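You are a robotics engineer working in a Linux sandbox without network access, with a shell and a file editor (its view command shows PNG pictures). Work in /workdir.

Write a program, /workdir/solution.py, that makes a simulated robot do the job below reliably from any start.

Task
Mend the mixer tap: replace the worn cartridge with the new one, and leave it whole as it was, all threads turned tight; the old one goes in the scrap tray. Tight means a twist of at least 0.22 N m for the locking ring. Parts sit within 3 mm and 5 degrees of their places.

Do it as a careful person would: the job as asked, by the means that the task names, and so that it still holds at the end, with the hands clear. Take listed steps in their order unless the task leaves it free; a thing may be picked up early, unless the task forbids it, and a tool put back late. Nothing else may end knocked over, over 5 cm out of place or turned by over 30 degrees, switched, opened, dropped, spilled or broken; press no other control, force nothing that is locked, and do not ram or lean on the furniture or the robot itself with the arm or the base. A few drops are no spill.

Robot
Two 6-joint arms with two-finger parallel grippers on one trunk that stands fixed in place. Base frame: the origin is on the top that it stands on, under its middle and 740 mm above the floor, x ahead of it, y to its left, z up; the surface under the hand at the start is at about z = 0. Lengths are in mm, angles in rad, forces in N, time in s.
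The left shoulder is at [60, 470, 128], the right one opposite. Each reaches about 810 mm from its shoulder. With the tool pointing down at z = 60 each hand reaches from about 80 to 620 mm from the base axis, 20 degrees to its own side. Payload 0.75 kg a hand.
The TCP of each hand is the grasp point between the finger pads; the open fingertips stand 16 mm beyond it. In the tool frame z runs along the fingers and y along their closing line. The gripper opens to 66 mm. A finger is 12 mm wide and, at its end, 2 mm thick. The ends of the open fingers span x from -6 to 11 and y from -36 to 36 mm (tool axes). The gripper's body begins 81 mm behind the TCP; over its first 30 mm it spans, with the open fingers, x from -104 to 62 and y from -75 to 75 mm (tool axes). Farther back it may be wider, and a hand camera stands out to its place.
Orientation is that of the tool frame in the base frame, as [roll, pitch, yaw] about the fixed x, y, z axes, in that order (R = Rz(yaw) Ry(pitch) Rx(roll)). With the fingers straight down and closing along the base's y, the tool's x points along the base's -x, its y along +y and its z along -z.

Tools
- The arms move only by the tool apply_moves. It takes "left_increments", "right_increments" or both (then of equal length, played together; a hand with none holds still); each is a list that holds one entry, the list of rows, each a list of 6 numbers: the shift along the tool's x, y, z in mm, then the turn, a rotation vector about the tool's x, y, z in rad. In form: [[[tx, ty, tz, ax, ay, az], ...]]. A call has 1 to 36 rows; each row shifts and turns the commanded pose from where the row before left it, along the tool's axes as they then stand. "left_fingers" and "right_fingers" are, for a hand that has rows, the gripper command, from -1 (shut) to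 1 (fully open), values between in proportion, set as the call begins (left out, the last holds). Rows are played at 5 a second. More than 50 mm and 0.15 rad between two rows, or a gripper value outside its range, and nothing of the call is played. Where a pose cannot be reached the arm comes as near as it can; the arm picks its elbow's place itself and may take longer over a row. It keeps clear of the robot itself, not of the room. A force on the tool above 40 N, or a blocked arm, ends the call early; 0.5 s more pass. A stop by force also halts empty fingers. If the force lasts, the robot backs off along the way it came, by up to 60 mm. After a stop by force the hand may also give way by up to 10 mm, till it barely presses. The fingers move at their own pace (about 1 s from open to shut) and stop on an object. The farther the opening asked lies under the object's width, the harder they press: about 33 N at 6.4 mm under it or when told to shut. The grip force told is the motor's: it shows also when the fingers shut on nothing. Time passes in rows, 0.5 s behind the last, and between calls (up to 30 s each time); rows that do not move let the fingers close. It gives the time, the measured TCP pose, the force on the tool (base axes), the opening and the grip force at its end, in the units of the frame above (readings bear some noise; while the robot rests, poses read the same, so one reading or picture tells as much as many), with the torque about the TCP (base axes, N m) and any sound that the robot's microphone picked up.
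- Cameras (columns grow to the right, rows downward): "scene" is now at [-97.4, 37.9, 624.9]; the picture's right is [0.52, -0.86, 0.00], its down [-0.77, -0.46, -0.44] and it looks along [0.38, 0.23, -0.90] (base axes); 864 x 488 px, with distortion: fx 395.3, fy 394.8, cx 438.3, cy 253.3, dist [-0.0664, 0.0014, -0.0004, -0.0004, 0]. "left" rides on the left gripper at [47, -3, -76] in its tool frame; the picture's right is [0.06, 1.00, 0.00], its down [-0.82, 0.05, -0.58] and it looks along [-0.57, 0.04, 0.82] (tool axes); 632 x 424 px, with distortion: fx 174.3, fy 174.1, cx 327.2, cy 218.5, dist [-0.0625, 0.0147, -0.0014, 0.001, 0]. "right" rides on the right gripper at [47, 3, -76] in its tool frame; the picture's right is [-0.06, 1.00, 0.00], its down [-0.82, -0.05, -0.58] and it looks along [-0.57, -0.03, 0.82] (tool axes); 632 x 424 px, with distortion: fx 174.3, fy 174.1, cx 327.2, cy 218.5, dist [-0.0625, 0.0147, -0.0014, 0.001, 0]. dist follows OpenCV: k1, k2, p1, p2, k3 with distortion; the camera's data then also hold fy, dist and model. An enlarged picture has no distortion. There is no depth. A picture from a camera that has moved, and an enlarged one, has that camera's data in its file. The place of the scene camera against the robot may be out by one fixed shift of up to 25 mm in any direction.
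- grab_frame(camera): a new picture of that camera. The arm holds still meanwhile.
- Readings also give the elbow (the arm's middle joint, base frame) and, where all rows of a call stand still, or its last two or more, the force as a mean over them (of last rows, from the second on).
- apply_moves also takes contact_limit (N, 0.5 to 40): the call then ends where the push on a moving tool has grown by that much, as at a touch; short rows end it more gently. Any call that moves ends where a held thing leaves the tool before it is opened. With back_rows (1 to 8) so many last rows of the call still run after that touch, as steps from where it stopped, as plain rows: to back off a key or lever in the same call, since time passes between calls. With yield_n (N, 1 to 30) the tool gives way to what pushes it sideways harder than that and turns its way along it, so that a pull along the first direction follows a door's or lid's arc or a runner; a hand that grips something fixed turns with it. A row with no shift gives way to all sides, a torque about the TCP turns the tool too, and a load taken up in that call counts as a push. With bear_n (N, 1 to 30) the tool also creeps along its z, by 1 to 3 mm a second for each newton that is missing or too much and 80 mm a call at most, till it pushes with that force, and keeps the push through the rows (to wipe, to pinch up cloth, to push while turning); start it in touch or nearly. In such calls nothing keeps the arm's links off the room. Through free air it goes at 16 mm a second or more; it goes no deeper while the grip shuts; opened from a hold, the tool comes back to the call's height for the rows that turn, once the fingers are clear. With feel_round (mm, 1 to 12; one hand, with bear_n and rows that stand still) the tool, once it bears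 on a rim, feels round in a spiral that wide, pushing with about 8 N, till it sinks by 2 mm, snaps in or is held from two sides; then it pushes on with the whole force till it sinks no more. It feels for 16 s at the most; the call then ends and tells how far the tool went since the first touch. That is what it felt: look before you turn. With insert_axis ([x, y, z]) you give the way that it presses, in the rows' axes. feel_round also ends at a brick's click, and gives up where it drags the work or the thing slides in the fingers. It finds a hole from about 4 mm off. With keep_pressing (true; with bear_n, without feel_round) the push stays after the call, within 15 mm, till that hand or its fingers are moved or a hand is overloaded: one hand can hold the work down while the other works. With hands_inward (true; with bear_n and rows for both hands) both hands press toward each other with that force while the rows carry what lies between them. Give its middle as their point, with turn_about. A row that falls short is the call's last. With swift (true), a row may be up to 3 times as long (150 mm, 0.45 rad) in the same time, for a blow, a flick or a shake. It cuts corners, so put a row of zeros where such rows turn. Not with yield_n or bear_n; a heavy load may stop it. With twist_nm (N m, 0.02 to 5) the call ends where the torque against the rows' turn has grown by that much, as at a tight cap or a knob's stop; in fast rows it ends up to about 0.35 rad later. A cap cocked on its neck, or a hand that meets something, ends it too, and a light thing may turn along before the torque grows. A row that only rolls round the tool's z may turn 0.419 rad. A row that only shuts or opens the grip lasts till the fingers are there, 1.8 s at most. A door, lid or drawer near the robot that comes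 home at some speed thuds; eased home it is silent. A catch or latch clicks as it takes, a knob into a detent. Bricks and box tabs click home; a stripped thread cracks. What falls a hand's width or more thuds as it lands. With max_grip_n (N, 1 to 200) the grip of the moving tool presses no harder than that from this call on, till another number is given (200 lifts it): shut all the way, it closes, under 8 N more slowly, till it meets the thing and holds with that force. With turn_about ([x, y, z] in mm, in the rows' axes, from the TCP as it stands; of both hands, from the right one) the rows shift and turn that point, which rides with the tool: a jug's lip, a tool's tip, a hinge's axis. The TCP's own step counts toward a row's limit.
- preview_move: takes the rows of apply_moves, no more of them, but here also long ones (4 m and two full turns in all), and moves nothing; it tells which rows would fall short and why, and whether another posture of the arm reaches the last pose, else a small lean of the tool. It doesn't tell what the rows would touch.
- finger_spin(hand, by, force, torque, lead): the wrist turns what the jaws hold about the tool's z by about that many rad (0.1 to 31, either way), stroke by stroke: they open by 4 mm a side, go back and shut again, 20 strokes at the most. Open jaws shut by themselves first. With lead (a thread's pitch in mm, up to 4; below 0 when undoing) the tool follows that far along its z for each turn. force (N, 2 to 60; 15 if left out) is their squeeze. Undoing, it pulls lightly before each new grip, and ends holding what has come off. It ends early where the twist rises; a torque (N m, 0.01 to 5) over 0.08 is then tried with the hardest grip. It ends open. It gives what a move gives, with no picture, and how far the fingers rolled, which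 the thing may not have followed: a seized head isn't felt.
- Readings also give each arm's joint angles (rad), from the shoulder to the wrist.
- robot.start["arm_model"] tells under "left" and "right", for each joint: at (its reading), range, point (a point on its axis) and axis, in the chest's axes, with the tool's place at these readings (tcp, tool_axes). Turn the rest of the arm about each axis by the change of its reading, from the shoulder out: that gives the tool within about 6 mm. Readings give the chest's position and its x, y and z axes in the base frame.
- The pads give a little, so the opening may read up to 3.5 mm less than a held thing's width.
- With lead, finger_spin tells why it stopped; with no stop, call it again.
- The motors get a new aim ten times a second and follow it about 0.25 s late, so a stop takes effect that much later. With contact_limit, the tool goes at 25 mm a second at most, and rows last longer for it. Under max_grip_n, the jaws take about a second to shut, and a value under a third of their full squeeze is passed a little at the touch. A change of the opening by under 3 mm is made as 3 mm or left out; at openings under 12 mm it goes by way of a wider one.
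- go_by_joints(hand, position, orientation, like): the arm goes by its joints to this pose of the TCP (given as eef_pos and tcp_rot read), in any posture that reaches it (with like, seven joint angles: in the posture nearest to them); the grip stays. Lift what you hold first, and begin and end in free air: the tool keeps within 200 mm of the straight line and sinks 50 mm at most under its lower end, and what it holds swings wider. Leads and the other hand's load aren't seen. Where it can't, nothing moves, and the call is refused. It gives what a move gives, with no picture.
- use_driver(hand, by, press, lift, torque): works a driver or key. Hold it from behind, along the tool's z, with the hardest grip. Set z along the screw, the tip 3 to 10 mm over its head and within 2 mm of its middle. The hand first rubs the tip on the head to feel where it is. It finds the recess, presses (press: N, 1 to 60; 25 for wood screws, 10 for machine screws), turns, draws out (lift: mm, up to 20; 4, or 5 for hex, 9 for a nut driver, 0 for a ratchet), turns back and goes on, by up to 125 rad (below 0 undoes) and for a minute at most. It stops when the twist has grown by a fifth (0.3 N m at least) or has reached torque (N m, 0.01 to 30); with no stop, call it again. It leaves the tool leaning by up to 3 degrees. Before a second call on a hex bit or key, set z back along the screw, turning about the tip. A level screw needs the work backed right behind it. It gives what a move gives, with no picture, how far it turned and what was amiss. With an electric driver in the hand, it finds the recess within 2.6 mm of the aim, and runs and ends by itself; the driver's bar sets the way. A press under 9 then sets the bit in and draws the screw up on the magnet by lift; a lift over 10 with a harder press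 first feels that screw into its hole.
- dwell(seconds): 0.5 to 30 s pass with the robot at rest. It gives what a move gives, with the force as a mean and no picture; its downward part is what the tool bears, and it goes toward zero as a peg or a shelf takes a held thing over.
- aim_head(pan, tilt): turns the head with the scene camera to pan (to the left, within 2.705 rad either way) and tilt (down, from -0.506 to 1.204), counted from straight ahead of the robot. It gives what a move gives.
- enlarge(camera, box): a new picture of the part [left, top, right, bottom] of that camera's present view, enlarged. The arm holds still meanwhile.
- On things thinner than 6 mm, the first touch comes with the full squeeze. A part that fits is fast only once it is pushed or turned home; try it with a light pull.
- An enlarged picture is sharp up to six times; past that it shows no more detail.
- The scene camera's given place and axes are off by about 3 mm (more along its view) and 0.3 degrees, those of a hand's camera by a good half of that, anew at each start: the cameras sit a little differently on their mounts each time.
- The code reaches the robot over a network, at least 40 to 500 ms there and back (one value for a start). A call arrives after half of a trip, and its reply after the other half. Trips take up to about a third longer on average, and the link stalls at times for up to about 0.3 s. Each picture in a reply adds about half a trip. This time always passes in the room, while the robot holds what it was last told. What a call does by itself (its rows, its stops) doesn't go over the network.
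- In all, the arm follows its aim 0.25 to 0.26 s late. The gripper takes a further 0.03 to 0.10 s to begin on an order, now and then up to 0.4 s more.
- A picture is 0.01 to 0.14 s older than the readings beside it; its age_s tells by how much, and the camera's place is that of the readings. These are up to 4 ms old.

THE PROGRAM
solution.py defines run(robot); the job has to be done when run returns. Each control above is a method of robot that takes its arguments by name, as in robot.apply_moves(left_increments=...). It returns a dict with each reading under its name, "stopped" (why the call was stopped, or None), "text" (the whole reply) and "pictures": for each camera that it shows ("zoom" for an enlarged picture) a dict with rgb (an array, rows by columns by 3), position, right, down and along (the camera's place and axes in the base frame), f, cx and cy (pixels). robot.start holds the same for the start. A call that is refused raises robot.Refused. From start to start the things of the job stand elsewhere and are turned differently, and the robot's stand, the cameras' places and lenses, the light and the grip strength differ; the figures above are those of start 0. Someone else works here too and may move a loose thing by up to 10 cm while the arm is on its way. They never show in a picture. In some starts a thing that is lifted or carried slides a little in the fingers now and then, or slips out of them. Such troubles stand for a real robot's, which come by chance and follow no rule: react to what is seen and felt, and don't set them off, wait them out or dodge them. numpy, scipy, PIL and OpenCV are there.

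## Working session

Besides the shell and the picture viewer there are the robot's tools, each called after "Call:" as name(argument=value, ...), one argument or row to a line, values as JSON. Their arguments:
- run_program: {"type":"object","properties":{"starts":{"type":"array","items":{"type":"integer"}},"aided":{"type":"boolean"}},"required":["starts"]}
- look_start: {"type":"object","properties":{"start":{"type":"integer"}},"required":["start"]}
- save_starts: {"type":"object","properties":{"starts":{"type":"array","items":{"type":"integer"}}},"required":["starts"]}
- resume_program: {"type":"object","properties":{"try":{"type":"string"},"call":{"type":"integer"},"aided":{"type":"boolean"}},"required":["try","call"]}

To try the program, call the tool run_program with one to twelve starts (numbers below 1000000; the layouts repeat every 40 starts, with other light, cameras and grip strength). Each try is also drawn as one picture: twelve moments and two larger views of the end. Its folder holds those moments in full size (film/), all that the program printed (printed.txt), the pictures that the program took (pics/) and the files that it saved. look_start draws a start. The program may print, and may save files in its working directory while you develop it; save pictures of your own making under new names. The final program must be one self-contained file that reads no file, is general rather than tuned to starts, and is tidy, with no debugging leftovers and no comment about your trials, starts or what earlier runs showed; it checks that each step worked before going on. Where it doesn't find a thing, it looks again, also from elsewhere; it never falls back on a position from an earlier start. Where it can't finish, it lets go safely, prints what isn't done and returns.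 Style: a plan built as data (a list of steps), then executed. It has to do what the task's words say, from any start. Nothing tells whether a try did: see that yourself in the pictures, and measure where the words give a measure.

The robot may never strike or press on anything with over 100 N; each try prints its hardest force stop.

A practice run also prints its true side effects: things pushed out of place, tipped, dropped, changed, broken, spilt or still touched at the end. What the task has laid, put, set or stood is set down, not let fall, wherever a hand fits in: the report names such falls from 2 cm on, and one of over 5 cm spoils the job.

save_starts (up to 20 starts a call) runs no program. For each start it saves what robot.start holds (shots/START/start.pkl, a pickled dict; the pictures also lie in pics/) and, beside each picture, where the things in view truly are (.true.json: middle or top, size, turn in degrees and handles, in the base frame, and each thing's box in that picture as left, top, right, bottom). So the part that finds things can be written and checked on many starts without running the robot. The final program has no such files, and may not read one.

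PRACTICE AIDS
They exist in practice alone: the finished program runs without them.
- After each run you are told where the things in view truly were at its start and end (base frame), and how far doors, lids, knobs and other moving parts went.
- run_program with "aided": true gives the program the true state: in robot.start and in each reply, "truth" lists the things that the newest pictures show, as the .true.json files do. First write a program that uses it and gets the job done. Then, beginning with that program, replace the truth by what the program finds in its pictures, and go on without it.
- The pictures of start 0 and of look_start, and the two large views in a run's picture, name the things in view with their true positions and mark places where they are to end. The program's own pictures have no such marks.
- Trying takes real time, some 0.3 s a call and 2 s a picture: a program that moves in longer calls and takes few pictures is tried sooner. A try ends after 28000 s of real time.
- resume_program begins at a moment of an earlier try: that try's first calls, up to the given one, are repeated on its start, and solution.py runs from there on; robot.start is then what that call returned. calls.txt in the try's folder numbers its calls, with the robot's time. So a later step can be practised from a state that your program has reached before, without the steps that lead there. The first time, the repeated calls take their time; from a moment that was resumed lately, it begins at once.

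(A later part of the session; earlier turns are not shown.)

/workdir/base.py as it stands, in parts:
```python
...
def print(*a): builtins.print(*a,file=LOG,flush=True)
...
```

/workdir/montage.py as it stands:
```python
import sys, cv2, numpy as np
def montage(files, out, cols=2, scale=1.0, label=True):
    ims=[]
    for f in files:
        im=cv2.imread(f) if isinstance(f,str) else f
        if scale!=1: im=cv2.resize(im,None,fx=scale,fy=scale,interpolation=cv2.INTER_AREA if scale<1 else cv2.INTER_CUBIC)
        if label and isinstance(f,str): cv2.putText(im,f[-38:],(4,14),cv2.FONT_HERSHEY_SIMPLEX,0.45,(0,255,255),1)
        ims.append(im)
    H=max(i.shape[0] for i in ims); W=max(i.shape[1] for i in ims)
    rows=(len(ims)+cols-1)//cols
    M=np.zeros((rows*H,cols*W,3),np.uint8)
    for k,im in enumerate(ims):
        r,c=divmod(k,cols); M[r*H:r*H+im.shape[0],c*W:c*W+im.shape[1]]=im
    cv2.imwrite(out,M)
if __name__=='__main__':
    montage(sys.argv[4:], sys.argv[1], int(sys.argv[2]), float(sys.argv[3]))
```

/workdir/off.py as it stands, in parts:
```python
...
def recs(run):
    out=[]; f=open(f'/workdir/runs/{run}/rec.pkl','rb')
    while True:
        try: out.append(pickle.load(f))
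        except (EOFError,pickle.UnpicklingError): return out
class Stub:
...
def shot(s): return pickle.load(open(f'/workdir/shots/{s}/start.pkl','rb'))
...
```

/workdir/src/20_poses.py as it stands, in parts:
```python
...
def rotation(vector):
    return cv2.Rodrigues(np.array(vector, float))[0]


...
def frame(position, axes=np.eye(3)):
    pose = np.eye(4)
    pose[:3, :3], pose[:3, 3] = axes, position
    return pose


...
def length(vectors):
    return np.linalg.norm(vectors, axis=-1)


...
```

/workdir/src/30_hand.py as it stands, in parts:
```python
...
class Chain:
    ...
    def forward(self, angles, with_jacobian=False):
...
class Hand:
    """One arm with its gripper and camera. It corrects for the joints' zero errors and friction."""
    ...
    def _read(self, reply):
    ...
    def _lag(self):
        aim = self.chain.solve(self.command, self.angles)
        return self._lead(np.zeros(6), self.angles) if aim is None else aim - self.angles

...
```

```bash
cd /workdir && cut -c1-170 runs/014_start0/log.txt | tail -125
```

```text
  15   31.9 l remove_lever/grip_on_tap/travel/follow       p   -0.5   -1.7  220.6 tilt 0.4 q6 2.57 F 15.2-25.0   9.8 tw 0.05 wu  -4 w 66.0  
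  16   32.7 l remove_lever/grip_on_tap/settle/nudge        p    1.1    0.8  221.1 tilt 0.1 q6 2.58 F 15.4-24.9  10.6 tw-0.00 wu  -5 w 66.0  
  17   33.4 l remove_lever/grip_on_tap/settle/nudge        p   -0.6    0.5  220.4 tilt 0.7 q6 2.58 F 15.8-25.4  11.2 tw 0.04 wu  -4 w 66.0  
  18   34.2 l remove_lever/grip_on_tap/settle/nudge        p    0.4   -0.5  219.5 tilt 0.3 q6 2.58 F-13.8 22.0 -11.3 tw-0.01 wu   1 w 66.0  
  19   35.0 l remove_lever/grip_on_tap/lower/nudge         p    0.4   -0.7  214.4 tilt 0.2 q6 2.58 F 14.9-24.4  10.3 tw 0.00 wu   1 w 66.0  
  20   35.7 l remove_lever/grip_on_tap/lower/nudge         p    0.1    1.3  211.0 tilt 0.1 q6 2.58 F 15.1-25.5   9.5 tw 0.07 wu   0 w 66.0  
  21   36.5 l remove_lever/grip_on_tap/lower/nudge         p   -0.6    1.2  206.6 tilt 0.1 q6 2.58 F 14.5-24.7  10.5 tw 0.04 wu   1 w 66.0  
  22   37.3 l remove_lever/grip_on_tap/lower/nudge         p    0.7   -0.5  203.3 tilt 0.1 q6 2.58 F 15.0-24.7   9.2 tw 0.04 wu  -1 w 66.0  
  23   38.0 l remove_lever/grip_on_tap/lower/nudge         p   -0.1    0.4  199.1 tilt 0.3 q6 2.58 F 14.7-23.0   8.2 tw 0.01 wu   1 w 66.0  
  24   38.8 l remove_lever/grip_on_tap/lower/nudge         p    0.0   -0.1  195.7 tilt 0.2 q6 2.58 F  2.1 -4.1   7.1 tw 0.02 wu   1 w 66.0  
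  25   39.6 l remove_lever/grip_on_tap/lower/nudge         p   -0.2    0.4  191.0 tilt 0.2 q6 2.58 F 14.1-21.0   6.0 tw-0.00 wu   4 w 66.0  
  26   40.4 l remove_lever/grip_on_tap/lower/nudge         p   -0.0    0.7  188.5 tilt 0.1 q6 2.58 F 13.8-24.9   8.0 tw-0.00 wu   8 w 66.0  
  27   41.1 l remove_lever/grip_on_tap/lower/nudge         p    0.2    0.7  183.7 tilt 0.3 q6 2.57 F 13.2-22.6   6.6 tw-0.03 wu   1 w 66.0  
  28   41.9 l remove_lever/grip_on_tap/lower/nudge         p    1.1    0.2  178.6 tilt 0.2 q6 2.58 F  2.0 -4.5   5.3 tw 0.02 wu  -1 w 66.0  
  29   42.7 l remove_lever/grip_on_tap/settle/nudge        p   -0.7    0.2  176.1 tilt 0.4 q6 2.58 F  3.0 -5.1   5.9 tw-0.08 wu   4 w 66.0  
  30   43.5 l remove_lever/grip_on_tap/settle/nudge        p    0.4    0.0  176.8 tilt 0.3 q6 2.58 F-11.5 19.9  -7.9 tw-0.02 wu   4 w 66.0  
  31   44.4 l remove_lever/grip_on_tap/settle/nudge        p    0.0    0.5  178.5 tilt 0.4 q6 2.57 F -4.4  7.8  -1.9 tw 0.05 wu   1 w 66.0  
  32   45.2 l remove_lever/grip_on_tap/settle/nudge        p    0.4    0.0  178.8 tilt 0.1 q6 2.58 F 13.1-23.3   7.3 tw-0.00 wu  -2 w 66.0  
  33   46.8 l remove_lever/grip_on_tap/close_on/fingers    p    0.6    0.5  179.5 tilt 0.3 q6 2.58 F 12.9-22.7   6.7 tw-0.02 wu  -1 w 42.9  
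  34   50.0 l remove_lever/draw_out/move/follow            p    0.5    0.6  214.3 tilt 0.1 q6 2.58 F-13.6 22.8 -11.9 tw-0.01 wu   1 w 42.9  heard: pop
  35        picture remove_lever/in_hand
HELD lever true - model [ 0.04  1.04 -3.75] yaw 0.2 tilt 2
  36   54.5 l move_lever/park/set_down/carry/travel/follow p  160.0  133.4   39.4 tilt 0.2 q6 2.40 F -0.3 -1.2   4.1 tw 0.01 wu   3 w 42.9  
  37   55.3 l remove_lever/park/set_down/settle/nudge      p  160.5  130.8   33.3 tilt 0.3 q6 2.39 F -3.3 10.8   1.5 tw-0.00 wu   1 w 42.9  
  38   56.1 l remove_lever/park/set_down/settle/nudge      p  160.5  130.5   35.1 tilt 0.3 q6 2.40 F  0.1  1.3 -10.1 tw 0.01 wu   3 w 42.9  
  39   57.0 l remove_lever/park/set_down/lower/nudge       p  160.4  129.5   35.2 tilt 0.5 q6 2.40 F  5.1-13.4  -3.2 tw-0.01 wu   3 w 42.9  
  40   57.7 l remove_lever/park/set_down/lower/nudge       p  159.2  129.4   34.9 tilt 0.5 q6 2.40 F  1.1 -0.5   2.5 tw 0.04 wu   8 w 42.9  
  41   58.5 l remove_lever/park/set_down/lower/nudge       p  160.0  131.3   32.7 tilt 0.2 q6 2.40 F  0.7 -3.5   3.9 tw-0.03 wu  12 w 42.9  
  42   59.3 l remove_lever/park/set_down/lower/nudge       p  160.3  130.9   30.7 tilt 0.2 q6 2.40 F -0.3 -3.5   4.0 tw-0.02 wu  15 w 42.9  
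  43   60.0 l remove_lever/park/set_down/lower/nudge       p  160.0  131.7   29.1 tilt 0.1 q6 2.39 F  3.6 -1.6   9.5 tw-0.06 wu  16 w 42.9  
  44   60.8 l remove_lever/park/set_down/lower/nudge       p  159.8  131.2   29.0 tilt 0.3 q6 2.39 F  1.6  0.9  11.7 tw 0.03 wu   8 w 42.9  
  45   61.6 l remove_lever/park/set_down/lower/nudge       p  159.4  130.4   27.4 tilt 0.3 q6 2.40 F -0.3  4.1  12.0 tw 0.03 wu  10 w 43.1  
  46   62.3 l remove_lever/park/set_down/lower/nudge       p  159.7  129.9   26.1 tilt 0.7 q6 2.39 F -1.1 -1.0  15.6 tw-0.01 wu   9 w 42.9  
  47   63.1 l remove_lever/park/set_down/press             p  160.0  129.9   26.1 tilt 0.6 q6 2.40 F -1.4  4.2  -2.8 tw-0.05 wu  12 w 42.9  
  48   64.7 l remove_lever/park/set_down/let_go/fingers    p  159.9  129.9   26.1 tilt 0.6 q6 2.40 F  0.3 -0.9  -0.5 tw 0.05 wu  12 w 64.0  
  49   67.1 l emove_lever/park/set_down/let_go/move/follow p  161.3  129.3   75.5 tilt 0.7 q6 2.40 F  0.6  1.7  -9.1 tw-0.01 wu  16 w 64.0  
  50   68.2 l remove_ring/grip_on_tap/fingers              p  161.1  129.1   75.8 tilt 0.7 q6 2.40 F -0.2 -1.9   1.4 tw 0.01 wu  13 w 64.0  
  52   79.5 l remove_ring/grip_on_tap/travel/follow        p   -0.2    0.6  173.9 tilt 0.3 q6-2.71 F 13.3-22.3   6.2 tw-0.06 wu  -1 w 64.0  
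  53   80.4 l remove_ring/grip_on_tap/settle/nudge         p   -0.6   -0.2  174.2 tilt 0.4 q6-2.70 F 14.2-24.0   6.3 tw 0.03 wu   1 w 64.0  
  54   81.2 l remove_ring/grip_on_tap/lower/nudge          p    0.6   -0.9  170.6 tilt 0.1 q6-2.70 F  0.2 -1.9   4.4 tw 0.01 wu   4 w 64.0  
  55   81.9 l remove_ring/grip_on_tap/lower/nudge          p    0.5   -1.1  166.8 tilt 0.0 q6-2.71 F 13.2-21.5   5.0 tw-0.06 wu  -2 w 64.0  
  56   82.7 l remove_ring/grip_on_tap/lower/nudge          p    0.4   -0.1  161.7 tilt 0.1 q6-2.70 F 13.8-21.9   5.7 tw 0.03 wu  -2 w 64.0  
  57   83.5 l remove_ring/grip_on_tap/lower/nudge          p   -0.2    0.3  159.7 tilt 0.1 q6-2.70 F 12.4-20.5   6.0 tw 0.02 wu  -0 w 64.0  
  58   84.2 l remove_ring/grip_on_tap/lower/nudge          p   -0.1   -0.6  154.5 tilt 0.0 q6-2.70 F 12.6-21.0   4.6 tw 0.05 wu   1 w 64.0  
  59   85.0 l remove_ring/grip_on_tap/lower/nudge          p    0.8    0.7  149.3 tilt 0.0 q6-2.70 F 13.7-21.6   4.3 tw 0.03 wu   2 w 64.0  
  60   85.8 l remove_ring/grip_on_tap/settle/nudge         p   -0.4    1.0  149.3 tilt 0.3 q6-2.70 F 10.1-16.8   3.5 tw-0.01 wu   4 w 64.0  
  61   86.5 l remove_ring/grip_on_tap/settle/nudge         p   -0.1    0.6  149.5 tilt 0.2 q6-2.70 F  6.8-10.2   0.1 tw 0.02 wu   2 w 64.0  
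  62   87.4 l remove_ring/grip_on_tap/settle/nudge         p    0.2   -0.3  149.8 tilt 0.4 q6-2.70 F  9.6-15.4   2.0 tw 0.03 wu   2 w 64.0  
  63   89.1 l remove_ring/grip_on_tap/close_on/fingers     p   -0.1   -0.2  149.9 tilt 0.6 q6-2.70 F  6.6-11.4  -0.3 tw-0.01 wu   4 w 51.5  
  64   91.2 l remove_ring/roll                             p    1.1    0.5  150.5 tilt 0.5 q6-0.91 F  4.8 -6.5   5.4 tw 0.09 wu  -9 w 51.5  
  65   93.4 l remove_ring/roll                             p    0.4    1.8  151.0 tilt 0.5 q6 0.88 F -0.6 -2.0  -0.2 tw 0.07 wu -12 w 51.5  
  66   95.6 l remove_ring/roll                             p   -0.7    0.6  151.6 tilt 0.6 q6 2.66 F -1.2  4.6  -2.5 tw 0.06 wu -14 w 51.5  
  67   96.3 l remove_ring/press                            p   -0.8    0.6  151.6 tilt 0.6 q6 2.67 F-12.0 19.5  -8.3 tw-0.04 wu   6 w 51.5  
  68   97.1 l remove_ring/press                            p   -0.8    0.6  151.6 tilt 0.6 q6 2.67 F-10.0 18.5  -7.6 tw-0.05 wu   1 w 51.5  
  69   97.9 l remove_ring/take_new_hold/press              p   -0.7    0.6  151.6 tilt 0.6 q6 2.67 F -3.5  6.4   0.5 tw-0.02 wu   1 w 51.5  
  70   99.2 l remove_ring/take_new_hold/fingers            p   -1.0    0.8  151.5 tilt 0.5 q6 2.67 F  4.6 -7.8   4.2 tw 0.00 wu   1 w 66.0  
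  71  102.8 l remove_ring/take_new_hold/roll               p   -1.1    0.8  151.6 tilt 0.6 q6-2.69 F -2.2  2.0  -2.5 tw-0.01 wu   9 w 66.0  
  72  103.6 l remove_ring/take_new_hold/settle/nudge       p   -0.5    0.5  151.7 tilt 0.2 q6-2.71 F -3.7  7.0  -0.7 tw-0.03 wu   2 w 66.0  
  73  104.3 l remove_ring/take_new_hold/settle/nudge       p    0.6    0.4  150.5 tilt 0.3 q6-2.70 F-11.3 18.1  -6.5 tw-0.00 wu  -1 w 66.0  
  74  105.2 l remove_ring/take_new_hold/settle/nudge       p   -0.6   -0.5  150.0 tilt 0.2 q6-2.70 F -4.9  5.8   0.7 tw 0.01 wu   0 w 66.0  
  75  106.0 l remove_ring/take_new_hold/settle/nudge       p   -0.2   -1.0  150.0 tilt 0.1 q6-2.70 F -6.0  8.1  -2.9 tw-0.02 wu   2 w 66.0  
  76  106.8 l remove_ring/take_new_hold/settle/nudge       p    1.0   -0.1  149.7 tilt 0.4 q6-2.70 F-11.4 19.3  -6.2 tw-0.00 wu   2 w 66.0  
  77  107.5 l remove_ring/take_new_hold/settle/nudge       p   -1.9    1.1  152.8 tilt 0.6 q6-2.70 F  6.4-11.2  -0.1 tw-0.03 wu   2 w 66.0  
  78  108.3 l remove_ring/take_new_hold/settle/nudge       p   -0.9    0.4  152.5 tilt 0.3 q6-2.70 F -4.8  8.4  -2.3 tw 0.01 wu   3 w 66.0  
  79  109.8 l remove_ring/take_new_hold/close_on/fingers   p   -0.3   -0.7  152.5 tilt 0.3 q6-2.70 F -8.3 13.1  -0.1 tw 0.01 wu   2 w 52.4  
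  80  111.9 l remove_ring/roll                             p    1.8    0.3  153.0 tilt 0.6 q6-0.91 F -7.9 11.4  -1.9 tw 0.06 wu -11 w 52.1  
  81  114.1 l remove_ring/roll                             p   -0.0    2.9  153.6 tilt 0.8 q6 0.88 F  2.0 -5.8   1.4 tw 0.08 wu  -9 w 51.9  
  82  116.2 l remove_ring/roll                             p   -2.0    0.4  154.6 tilt 0.3 q6 2.67 F  5.9 -8.2  -2.1 tw 0.05 wu  -9 w 51.9  
  83  117.0 l remove_ring/press                            p   -2.1    0.3  154.6 tilt 0.7 q6 2.67 F-10.8 17.8 -11.1 tw-0.07 wu   8 w 51.9  
  84  117.8 l remove_ring/press                            p   -2.2    0.3  154.6 tilt 1.1 q6 2.67 F-11.1 19.5 -10.3 tw 0.02 wu   1 w 51.7  
  85  118.5 l remove_ring/take_new_hold/press              p   -2.2    0.3  154.6 tilt 1.1 q6 2.67 F  3.2 -6.9   1.5 tw 0.00 wu   0 w 51.7  
  86  119.9 l remove_ring/take_new_hold/fingers            p   -2.3    0.5  154.5 tilt 1.1 q6 2.68 F  2.9 -5.1   2.7 tw-0.00 wu   1 w 65.8  
  87  123.3 l remove_ring/take_new_hold/roll               p   -1.7    0.3  155.6 tilt 1.2 q6-2.69 F  7.5-13.2   5.4 tw 0.02 wu  14 w 65.8  
  88  124.2 l remove_ring/take_new_hold/settle/nudge       p    1.5    1.4  153.1 tilt 0.3 q6-2.71 F 11.6-21.0   4.6 tw-0.03 wu   2 w 65.8  
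  89  124.9 l remove_ring/take_new_hold/settle/nudge       p   -0.0    0.7  152.7 tilt 0.0 q6-2.70 F-11.3 17.9  -5.3 tw 0.03 wu  -1 w 65.8  
  90  125.7 l remove_ring/take_new_hold/settle/nudge       p   -0.3   -0.9  152.2 tilt 0.1 q6-2.70 F-10.9 18.5  -5.3 tw-0.02 wu   0 w 65.8  
  91  126.5 l remove_ring/take_new_hold/settle/nudge       p   -1.0   -0.3  152.3 tilt 0.3 q6-2.70 F -5.9  8.5  -2.7 tw 0.03 wu   8 w 65.8  
  92  127.3 l remove_ring/take_new_hold/settle/nudge       p    0.4   -0.6  152.3 tilt 0.3 q6-2.71 F -5.2  9.3  -2.2 tw 0.00 wu   2 w 65.8  
  93  128.8 l remove_ring/take_new_hold/close_on/fingers   p    0.6    1.4  152.0 tilt 0.6 q6-2.71 F -6.7  9.6  -0.6 tw-0.06 wu   2 w 52.8  
  94  131.0 l remove_ring/roll                             p   -0.6    0.8  153.1 tilt 0.7 q6-0.92 F-11.1 19.4 -15.3 tw 0.07 wu -10 w 52.8  
  95  133.1 l remove_ring/roll                             p    0.0   -0.2  153.6 tilt 0.9 q6 0.87 F-13.1 23.8 -13.6 tw 0.01 wu -13 w 52.8  
  96  135.3 l remove_ring/roll                             p    0.4    0.6  154.5 tilt 1.5 q6 2.65 F-14.4 23.2 -12.7 tw 0.04 wu -14 w 52.8  
  97  136.1 l remove_ring/press                            p    0.4    0.6  154.4 tilt 1.9 q6 2.66 F-14.5 22.6 -10.2 tw-0.03 wu   5 w 52.8  
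  98  136.8 l remove_ring/press                            p    0.3    0.6  154.5 tilt 2.2 q6 2.66 F-14.0 22.1 -10.8 tw-0.01 wu   1 w 52.8  
  99  137.7 l remove_ring/take_new_hold/press              p    0.3    0.6  154.5 tilt 2.5 q6 2.66 F  0.8 -1.6   0.7 tw 0.01 wu  -1 w 52.8  
 100  139.1 l remove_ring/take_new_hold/fingers            p    0.2    0.7  154.5 tilt 2.4 q6 2.66 F  3.2 -5.1   2.9 tw-0.01 wu  -1 w 66.0  
 101  142.4 l remove_ring/take_new_hold/roll               p   -0.2    0.1  154.7 tilt 2.2 q6-2.69 F  6.4-11.2   3.6 tw-0.01 wu  13 w 66.0  
 102  143.4 l remove_ring/take_new_hold/settle/nudge       p    0.3   -0.6  154.9 tilt 0.1 q6-2.71 F 13.2-21.0   4.3 tw-0.05 wu   2 w 66.0  
 103  144.9 l remove_ring/take_new_hold/close_on/fingers   p   -0.1    0.2  155.2 tilt 0.3 q6-2.71 F  7.7-13.0   0.8 tw 0.00 wu  -1 w 52.8  
 104  147.0 l remove_ring/roll                             p    0.8    0.2  155.7 tilt 0.2 q6-0.93 F -5.1  6.6  -0.8 tw 0.05 wu -13 w 52.8  
 105  149.2 l remove_ring/roll                             p    0.3    0.8  157.0 tilt 0.4 q6 0.86 F -6.3 10.3  -0.5 tw 0.02 wu -13 w 52.8  
 106  151.3 l remove_ring/roll                             p   -0.3    0.6  162.3 tilt 0.1 q6 2.65 F -6.3 10.5  -4.6 tw 0.01 wu -11 w 52.8  
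 107  152.1 l remove_ring/press                            p   -0.1    0.5  165.4 tilt 0.1 q6 2.65 F-11.8 19.7  -7.5 tw 0.00 wu  -1 w 52.8  
 108  152.9 l remove_ring/press                            p   -0.7    0.4  167.8 tilt 0.2 q6 2.65 F-13.2 20.8  -8.8 tw-0.03 wu  -0 w 52.8  
 109  155.7 l remove_ring/move/follow                      p   -0.8    0.4  208.2 tilt 0.2 q6 2.65 F-13.7 22.5 -12.0 tw 0.00 wu   0 w 52.8  
 110        picture remove_ring/in_hand
HELD locking ring true - model [ 0.51  0.75 -0.75] yaw 139.1 tilt 1
 111  161.0 l emove_ring/park/set_down/carry/travel/follow p   62.2  210.0   36.1 tilt 0.3 q6 2.40 F -1.1 -1.5   6.3 tw-0.07 wu  -0 w 51.7  
 112  161.8 l remove_ring/park/set_down/settle/nudge       p   61.4  210.0   31.2 tilt 0.3 q6 2.40 F  0.5 -2.6   6.1 tw-0.02 wu   3 w 51.7  
 113  162.6 l remove_ring/park/set_down/lower/nudge        p   60.2  209.8   28.9 tilt 0.2 q6 2.41 F  1.0 -0.8   6.4 tw 0.01 wu  12 w 51.7  
 114  163.3 l remove_ring/park/set_down/lower/nudge        p   60.6  209.8   27.1 tilt 0.2 q6 2.39 F -1.8 -1.4   5.3 tw 0.04 wu   5 w 51.7  
 115  164.1 l remove_ring/park/set_down/lower/nudge        p   60.8  210.7   24.2 tilt 0.3 q6 2.40 F  1.3 -2.5   4.8 tw-0.03 wu   3 w 51.7  
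 116  164.9 l remove_ring/park/set_down/lower/nudge        p   59.7  209.6   22.9 tilt 0.0 q6 2.39 F -0.6 13.1   4.9 tw 0.09 wu  -5 w 51.7  
 117  165.7 l remove_ring/park/set_down/lower/nudge        p   59.7  209.4   22.8 tilt 0.0 q6 2.39 F  1.5 -0.6  21.6 tw 0.24 wu -16 w 51.7  
 118  166.4 l remove_ring/park/set_down/press              p   59.8  209.7   22.9 tilt 0.1 q6 2.39 F  0.2  1.3  -2.4 tw-0.05 wu   4 w 51.7  
 119  167.8 l remove_ring/park/set_down/let_go/fingers     p   59.9  209.6   22.9 tilt 0.1 q6 2.39 F -0.2  0.5  -0.7 tw-0.03 wu   4 w 65.8  
 120  169.6 l remove_ring/park/set_down/let_go/move/follow p   59.8  210.6   53.6 tilt 0.5 q6 2.40 F  1.2  0.2  -8.6 tw 0.00 wu   3 w 65.8  
 121  170.8 l scrap_worn/grip_on_tap/fingers               p   59.5  210.2   54.1 tilt 0.3 q6 2.39 F -0.5  0.5  -9.0 tw 0.04 wu  -4 w 27.7  
 122  177.9 l scrap_worn/grip_on_tap/travel/follow         p   -5.7    3.8  202.5 tilt 0.4 q6-0.56 F 14.9-25.6   8.8 tw-0.03 wu  -3 w 27.7  
 123  178.7 l scrap_worn/grip_on_tap/settle/nudge          p   -4.1    2.3  203.4 tilt 0.5 q6-0.56 F 14.0-25.5   8.9 tw 0.04 wu  -3 w 27.7  
 124  179.5 l scrap_worn/grip_on_tap/settle/nudge          p   -3.8    0.5  203.6 tilt 0.0 q6-0.56 F-11.7 19.5  -8.3 tw 0.05 wu  -1 w 27.7  
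 125  180.2 l scrap_worn/grip_on_tap/lower/nudge           p   -3.4   -0.8  198.7 tilt 0.2 q6-0.56 F 15.2-25.0   8.5 tw-0.03 wu  -1 w 27.7  
 126  181.0 l scrap_worn/grip_on_tap/lower/nudge           p   -3.3   -0.4  194.8 tilt 0.2 q6-0.56 F 15.2-24.8   7.8 tw-0.00 wu  -1 w 27.7  
 127  181.8 l scrap_worn/grip_on_tap/lower/nudge           p   -3.7    0.8  191.6 tilt 0.3 q6-0.56 F 15.2-25.0   8.3 tw 0.03 wu   2 w 27.7  
 128  182.6 l scrap_worn/grip_on_tap/lower/nudge           p   -4.2    0.2  185.1 tilt 0.2 q6-0.56 F -3.0  5.9  -0.4 tw-0.02 wu   5 w 27.7  
 129  183.3 l scrap_worn/grip_on_tap/lower/nudge           p   -2.9   -1.4  181.8 tilt 0.2 q6-0.56 F 12.9-24.3   7.3 tw 0.01 wu   5 w 27.7  
 130  184.1 l scrap_worn/grip_on_tap/lower/nudge           p   -2.3   -0.8  180.8 tilt 0.1 q6-0.57 F 14.1-23.9   7.6 tw 0.02 wu  -1 w 27.7  
 131  184.9 l scrap_worn/grip_on_tap/settle/nudge          p   -4.2    1.4  181.1 tilt 0.3 q6-0.56 F  6.6-10.4   0.9 tw 0.03 wu  -2 w 27.7  
 132  185.7 l scrap_worn/grip_on_tap/settle/nudge          p   -5.0   -0.7  182.8 tilt 0.6 q6-0.56 F-12.2 19.9  -8.7 tw-0.02 wu  -5 w 27.7  
 133  186.4 l scrap_worn/grip_on_tap/settle/nudge          p   -2.1    0.0  177.4 tilt 0.9 q6-0.57 F  5.0 -7.1   5.8 tw 0.06 wu -10 w 27.7  
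 134  187.2 l scrap_worn/grip_on_tap/settle/nudge          p   -3.8    0.8  177.4 tilt 0.5 q6-0.55 F  9.7-15.6   2.1 tw 0.01 wu  -3 w 27.7  
 135  188.0 l scrap_worn/grip_on_tap/settle/nudge          p   -4.0   -0.0  181.5 tilt 0.4 q6-0.56 F  8.6-14.8   1.0 tw-0.02 wu  -1 w 27.7  
 136  188.7 l scrap_worn/grip_on_tap/settle/nudge          p   -3.5   -0.3  182.4 tilt 0.3 q6-0.56 F 13.8-23.8   6.2 tw 0.03 wu  -6 w 27.7  
 137  189.5 l scrap_worn/grip_on_tap/settle/nudge          p   -3.2   -1.2  181.0 tilt 0.2 q6-0.56 F-12.3 21.0  -9.3 tw 0.02 wu  -5 w 27.7  
 138  190.5 l scrap_worn/grip_on_tap/close_on/fingers      p   -3.5   -0.7  180.8 tilt 0.2 q6-0.56 F -7.3 12.0  -2.0 tw-0.01 wu  -5 w 20.5  
```

```bash
cd /workdir && cat > an14.py <<'EOF'
from off import *
def series(run,side='left'):
    D=recs(run); st=D[0][2]; st['pictures']=shot(int(run.split('start')[1])%20)['pictures']; h=Hand(Stub(st),side); out=[]
    for name,kw,r,who in D:
        if name!='apply_moves' or side+'_increments' not in kw: continue
        before=h.angles; h._read(r)
        if h.stopped: h.command=h.reading; continue
        for row in kw[side+'_increments'][0]: h.command=h.command@frame(row[:3],rotation(row[3:]))
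        J=h.chain.forward(h.angles,True)[1]; W=np.r_[np.array(r[side+'_force'])/1000,r[side+'_torque']]
        out.append(dict(lag=h._lag(),tau=J.T@W,J=J,q=h.angles,dq=h.angles-before,who=who,F=W*[1e3,1e3,1e3,1,1,1],r=length(h.reading[:2,3]-h.chain.shoulder)))
    return out
if __name__=='__main__':
  P=[]
  for run in ('014_start0','014_start4','014_start10','014_start11'):
    S=series(run); lag=np.array([s['lag'] for s in S])*1000; tau=np.array([s['tau'] for s in S]); far=np.array([s['r'] for s in S])>450
    print(run,len(S))
    for j in range(6):
        k,b=np.polyfit(lag[far,j],tau[far,j],1); print('  joint',j,'k %.1f Nm/rad'%(k*1000),'zero lag %.1f'%(-b/k),'resid %.2f of %.2f'%((tau[far,j]-k*lag[far,j]-b).std(),tau[far,j].std()))
    if run=='014_start0':
        for s in S[10:45]+S[52:60]: print(s['who'][-22:].ljust(22),(s['dq']*1000).round(),s['lag']*1000,s['tau'])
EOF
python3 an14.py; grep -n -i "stem\|8\.[0-9] 3\|w 8\." runs/012_start1/log.txt | head
```

```text
014_start0 127
  joint 0 k -57.4 Nm/rad zero lag -1.4 resid 0.28 of 0.31
  joint 1 k 64.9 Nm/rad zero lag -24.5 resid 1.98 of 2.35
  joint 2 k -89.6 Nm/rad zero lag 2.3 resid 4.36 of 4.70
  joint 3 k -17.4 Nm/rad zero lag 6.2 resid 0.14 of 0.15
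  joint 4 k 88.5 Nm/rad zero lag 3.9 resid 3.55 of 3.69
  joint 5 k -3.2 Nm/rad zero lag -1.2 resid 0.03 of 0.03
rip_on_tap/lower/nudge [  4. -20.  48.  -2. -33.  -1.] [ -0.45 -44.23  15.24   8.45  -7.41  -0.08] [ 0.04 -2.27 -5.98  0.07 -5.53 -0.07]
rip_on_tap/lower/nudge [  0.  -2.  20.   0. -17.   0.] [ -5.9  -41.77  15.01  10.19  -4.67  -0.53] [ 0.06 -3.04 -6.35  0.11 -5.37 -0.04]
rip_on_tap/lower/nudge [ -4.  -5.  20.   1. -13.  -1.] [ -4.71 -47.78  23.49  10.76 -12.62   0.52] [-0.1  -2.44 -6.13 -0.08 -5.41 -0.04]
rip_on_tap/lower/nudge [  1. -12.  36.   4. -30.   1.] [  2.81 -40.46   9.57   6.91  -0.87  -0.89] [-0.48 -2.14 -5.84 -0.25 -5.1  -0.01]
rip_on_tap/lower/nudge [ 1.  1.  9. -6. -7.  0.] [ 1.53 -4.94 21.05  4.09 -8.87 -0.94] [ 0.17 -3.07 -2.38  0.15 -0.56 -0.02]
rip_on_tap/lower/nudge [  1.  -2.  20.  -1. -15.   3.] [  0.25 -48.29  19.98  10.31  -8.46  -4.14] [-0.75 -1.47 -5.26 -0.36 -4.82  0.  ]
rip_on_tap/lower/nudge [ -0.  -6.  19.   1. -15.   0.] [ -4.74 -47.71  24.38  12.47 -13.02  -7.59] [ 0.41 -2.29 -6.33  0.09 -5.35  0.  ]
rip_on_tap/lower/nudge [ -2. -10.  35.   4. -29. -10.] [ -5.1  -38.81   5.92  10.77   1.24  -0.97] [ 0.04 -1.82 -5.78 -0.05 -4.92  0.03]
rip_on_tap/lower/nudge [ -2.   1.  16.   2. -10.  10.] [-2.69  3.74  5.07  1.77 -0.12  0.61] [ 0.32 -2.17 -1.99  0.18 -0.6  -0.02]
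ip_on_tap/settle/nudge [  0.   2.   5.   4. -11.  -4.] [-2.96  1.8   0.11  7.26  3.74 -3.5 ] [-0.07 -2.5  -2.4  -0.06 -0.85  0.08]
ip_on_tap/settle/nudge [ 0.  2. -6. -4. 10.  1.] [  2.62   1.51 -12.17   0.37  12.12  -4.15] [-0.15  2.76  5.74 -0.01  4.21  0.02]
ip_on_tap/settle/nudge [  4.   4. -13.  -8.  11.  -3.] [ 0.27 -2.87 -5.83  4.25  4.54 -1.2 ] [-0.04  0.75  2.16  0.04  1.94 -0.05]
ip_on_tap/settle/nudge [-2. -6.  9.  3. -8.  3.] [ -4.35 -39.7    5.67   7.84   0.89   2.07] [ 0.32 -2.29 -6.19  0.06 -5.02  0.  ]
n_tap/close_on/fingers [-1. -5.  7.  4. -5.  2.] [ -3.29 -34.3   -1.41   3.41   5.73   0.54] [-0.14 -1.08 -5.57  0.3  -4.85  0.02]
r/draw_out/move/follow [   1.   48. -204.   -3.  158.    1.] [-3.28 -0.91 -9.44  8.66  7.21 -1.17] [ 0.04  3.72  6.18 -0.04  4.95  0.01]
wn/carry/travel/follow [ 245. -495. 1416.    3. -923. -185.] [ 0.15  8.54 -1.59  7.67  0.45 -2.68] [ 0.23 -1.25 -1.1   0.07  0.08 -0.01]
/set_down/settle/nudge [ -0.  22.  -7.   2. -11.  -1.] [  2.8   -1.19 -11.78   7.42   4.9   -1.34] [ 0.04  0.9   4.27 -0.05  2.56  0.  ]
/set_down/settle/nudge [ 1. -2. -4. -2.  8.  2.] [  4.   -36.64  -7.32   9.08   6.38  -3.39] [-0.15  3.33  2.49 -0.07 -0.15 -0.01]
k/set_down/lower/nudge [  1.  -4.   5.   1. -13.  -0.] [  4.64 -32.92   7.62   9.33  -0.69  -3.04] [-0.4  -0.   -4.42 -0.13 -2.59  0.01]
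k/set_down/lower/nudge [ 4. -1.  2. -2. -3.  5.] [ 0.48  0.29  8.88 11.05  0.91 -8.2 ] [-0.28 -1.12 -1.05 -0.19 -0.31 -0.04]
k/set_down/lower/nudge [-4.  3.  4.  0. -2. -4.] [ -4.1    1.51   6.09  12.86   2.97 -12.08] [ 0.08 -1.42 -1.97  0.03 -0.39  0.03]
k/set_down/lower/nudge [-0.  5.  0.  0. -6. -1.] [ -3.61   1.99   5.77  14.65   1.88 -15.46] [ 0.43 -1.45 -1.9   0.2  -0.35  0.02]
k/set_down/lower/nudge [ 1.  3.  3. -2. -3. -3.] [  0.61   4.03   5.37  18.21  -1.04 -15.94] [-1.11 -3.18 -2.76 -0.44 -0.05  0.06]
k/set_down/lower/nudge [-1. -1.  1.  4. -4. -7.] [ 1.53 10.15  4.05 17.65 -4.23 -8.44] [-0.58 -3.45 -1.94 -0.45  0.73 -0.03]
k/set_down/lower/nudge [ 2.  5. -1.  0. -4.  9.] [ -0.09  11.34   4.93  17.34  -3.41 -10.38] [-0.27 -3.24 -0.66 -0.14  1.39 -0.03]
k/set_down/lower/nudge [-3.  3.  1.  6. -6. -1.] [-2.15 13.04  6.37 11.08 -1.27 -9.48] [ 0.47 -5.19 -3.48 -0.01  0.28  0.01]
er/park/set_down/press [ 0. -1.  1. -2. -2.  1.] [ -1.75 -11.71  -2.79   7.36   4.99 -11.61] [0.01 1.16 2.06 0.1  0.57 0.05]
et_down/let_go/fingers [ 0. -0.  0.  0. -0.  0.] [ -2.02 -11.63  -2.91   7.35   5.03 -11.88] [-0.14  0.32  0.1  -0.16 -0.13 -0.05]
own/let_go/move/follow [  0. -95. -64.  -9. 154.   6.] [ -3.28 -27.81  -7.91  12.93  10.05 -15.53] [-0.38  2.95  2.51 -0.13 -0.07  0.01]
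ng/grip_on_tap/fingers [-0. -0. -1.  2.  1. -3.] [ -3.2  -27.66  -6.96  11.35   9.01 -12.68] [ 0.33 -0.3  -0.88  0.1  -0.24 -0.01]
p_on_tap/travel/follow [ -200.   333. -1034.    -7.   713. -3893.] [ -6.57  11.43 -24.04   7.71  13.52 -12.04] [-0.24  2.    5.35 -0.16  3.75  0.06]
p_on_tap/travel/follow [  -44.   183.  -114.     2.   -65. -1218.] [ -2.72 -42.77   9.45   5.32  -2.49   0.64] [-0.11 -1.89 -5.86 -0.14 -4.87  0.07]
ip_on_tap/settle/nudge [ -1.  -8.  14.  -1. -17.  12.] [ -4.57 -38.66   3.46   6.04   6.42  -0.62] [ 0.04 -1.82 -6.23  0.06 -5.23 -0.03]
rip_on_tap/lower/nudge [-2.  3.  7. -1. -2.  3.] [-2.69  1.24  8.26  6.57  0.73 -3.6 ] [ 0.42 -2.04 -1.42  0.15 -0.15 -0.01]
rip_on_tap/lower/nudge [ -1.  -1.  14.   1. -14. -15.] [  2.91 -41.79  12.01   6.07  -1.85   1.77] [-0.23 -1.44 -5.57 -0.1  -4.7   0.06]
n_tap/close_on/fingers [ 1.  0. -1. -3. -1.  1.] [ -0.5  -39.95   8.08   6.5   -3.4   -3.53] [ 0.07  0.43 -2.44 -0.   -2.43  0.01]
remove_ring/roll       [   1.    0.   -2.   -2.   10. 1790.] [ -0.69 -17.21  -8.97   6.8   -1.06   9.31] [-0.33 -2.57 -3.06 -0.14 -1.5  -0.09]
remove_ring/roll       [   3.   -1.    0.    1.   -0. 1786.] [ -3.21 -15.78 -10.99   5.89   7.63  12.41] [ 0.87  0.8   0.46 -0.11  0.39 -0.07]
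remove_ring/roll       [  -1.    2.   -5.    1.   -3. 1785.] [  1.16 -19.38  -4.06   4.35   8.72  14.01] [-0.63  1.53  1.94  0.07  1.22 -0.06]
remove_ring/press      [ 0.  1. -2. -0.  2.  4.] [ -0.44 -10.01 -13.61   5.84  10.79  -5.5 ] [ 0.19  3.32  6.27 -0.15  3.96  0.04]
remove_ring/press      [-0. -0.  0. -0. -0. -0.] [ -0.2   -8.23 -15.92   5.47  12.68  -1.31] [-0.45  3.05  5.77 -0.33  3.66  0.05]
ng/take_new_hold/press [-0. -0.  1. -0. -0. -0.] [ -0.1  -19.48   1.88   5.48  -0.74  -0.7 ] [-0.13 -0.93  0.71 -0.31  0.92  0.02]
/take_new_hold/fingers [-0.  2. -3.  2.  2.  0.] [ -0.04 -21.14   4.42   3.7   -2.54  -0.73] [-0.1  -0.98 -1.76 -0.09 -1.06 -0.  ]
014_start4 25
  joint 0 k -81.2 Nm/rad zero lag -0.9 resid 0.27 of 0.36
  joint 1 k 44.8 Nm/rad zero lag -9.6 resid 1.60 of 1.78
  joint 2 k -134.4 Nm/rad zero lag -10.5 resid 3.51 of 3.89
  joint 3 k -8.4 Nm/rad zero lag 5.6 resid 0.10 of 0.10
  joint 4 k 121.2 Nm/rad zero lag 8.8 resid 3.18 of 3.30
  joint 5 k -4.3 Nm/rad zero lag 0.6 resid 0.03 of 0.03
014_start10 26
  joint 0 k -92.5 Nm/rad zero lag -2.9 resid 0.24 of 0.29
  joint 1 k 5.4 Nm/rad zero lag -8.2 resid 2.05 of 2.05
  joint 2 k -411.4 Nm/rad zero lag -0.3 resid 2.53 of 4.01
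  joint 3 k -40.3 Nm/rad zero lag 12.7 resid 0.16 of 0.19
  joint 4 k 178.1 Nm/rad zero lag 4.4 resid 2.48 of 2.58
  joint 5 k -2.4 Nm/rad zero lag -2.8 resid 0.02 of 0.03
014_start11 23
  joint 0 k -138.6 Nm/rad zero lag -0.6 resid 0.32 of 0.43
  joint 1 k 12.0 Nm/rad zero lag 49.7 resid 1.96 of 1.97
  joint 2 k 17.8 Nm/rad zero lag 194.4 resid 3.31 of 3.33
  joint 3 k -10.3 Nm/rad zero lag 6.0 resid 0.14 of 0.14
  joint 4 k -29.4 Nm/rad zero lag -111.0 resid 2.75 of 2.77
  joint 5 k -11.9 Nm/rad zero lag -1.5 resid 0.03 of 0.04
```

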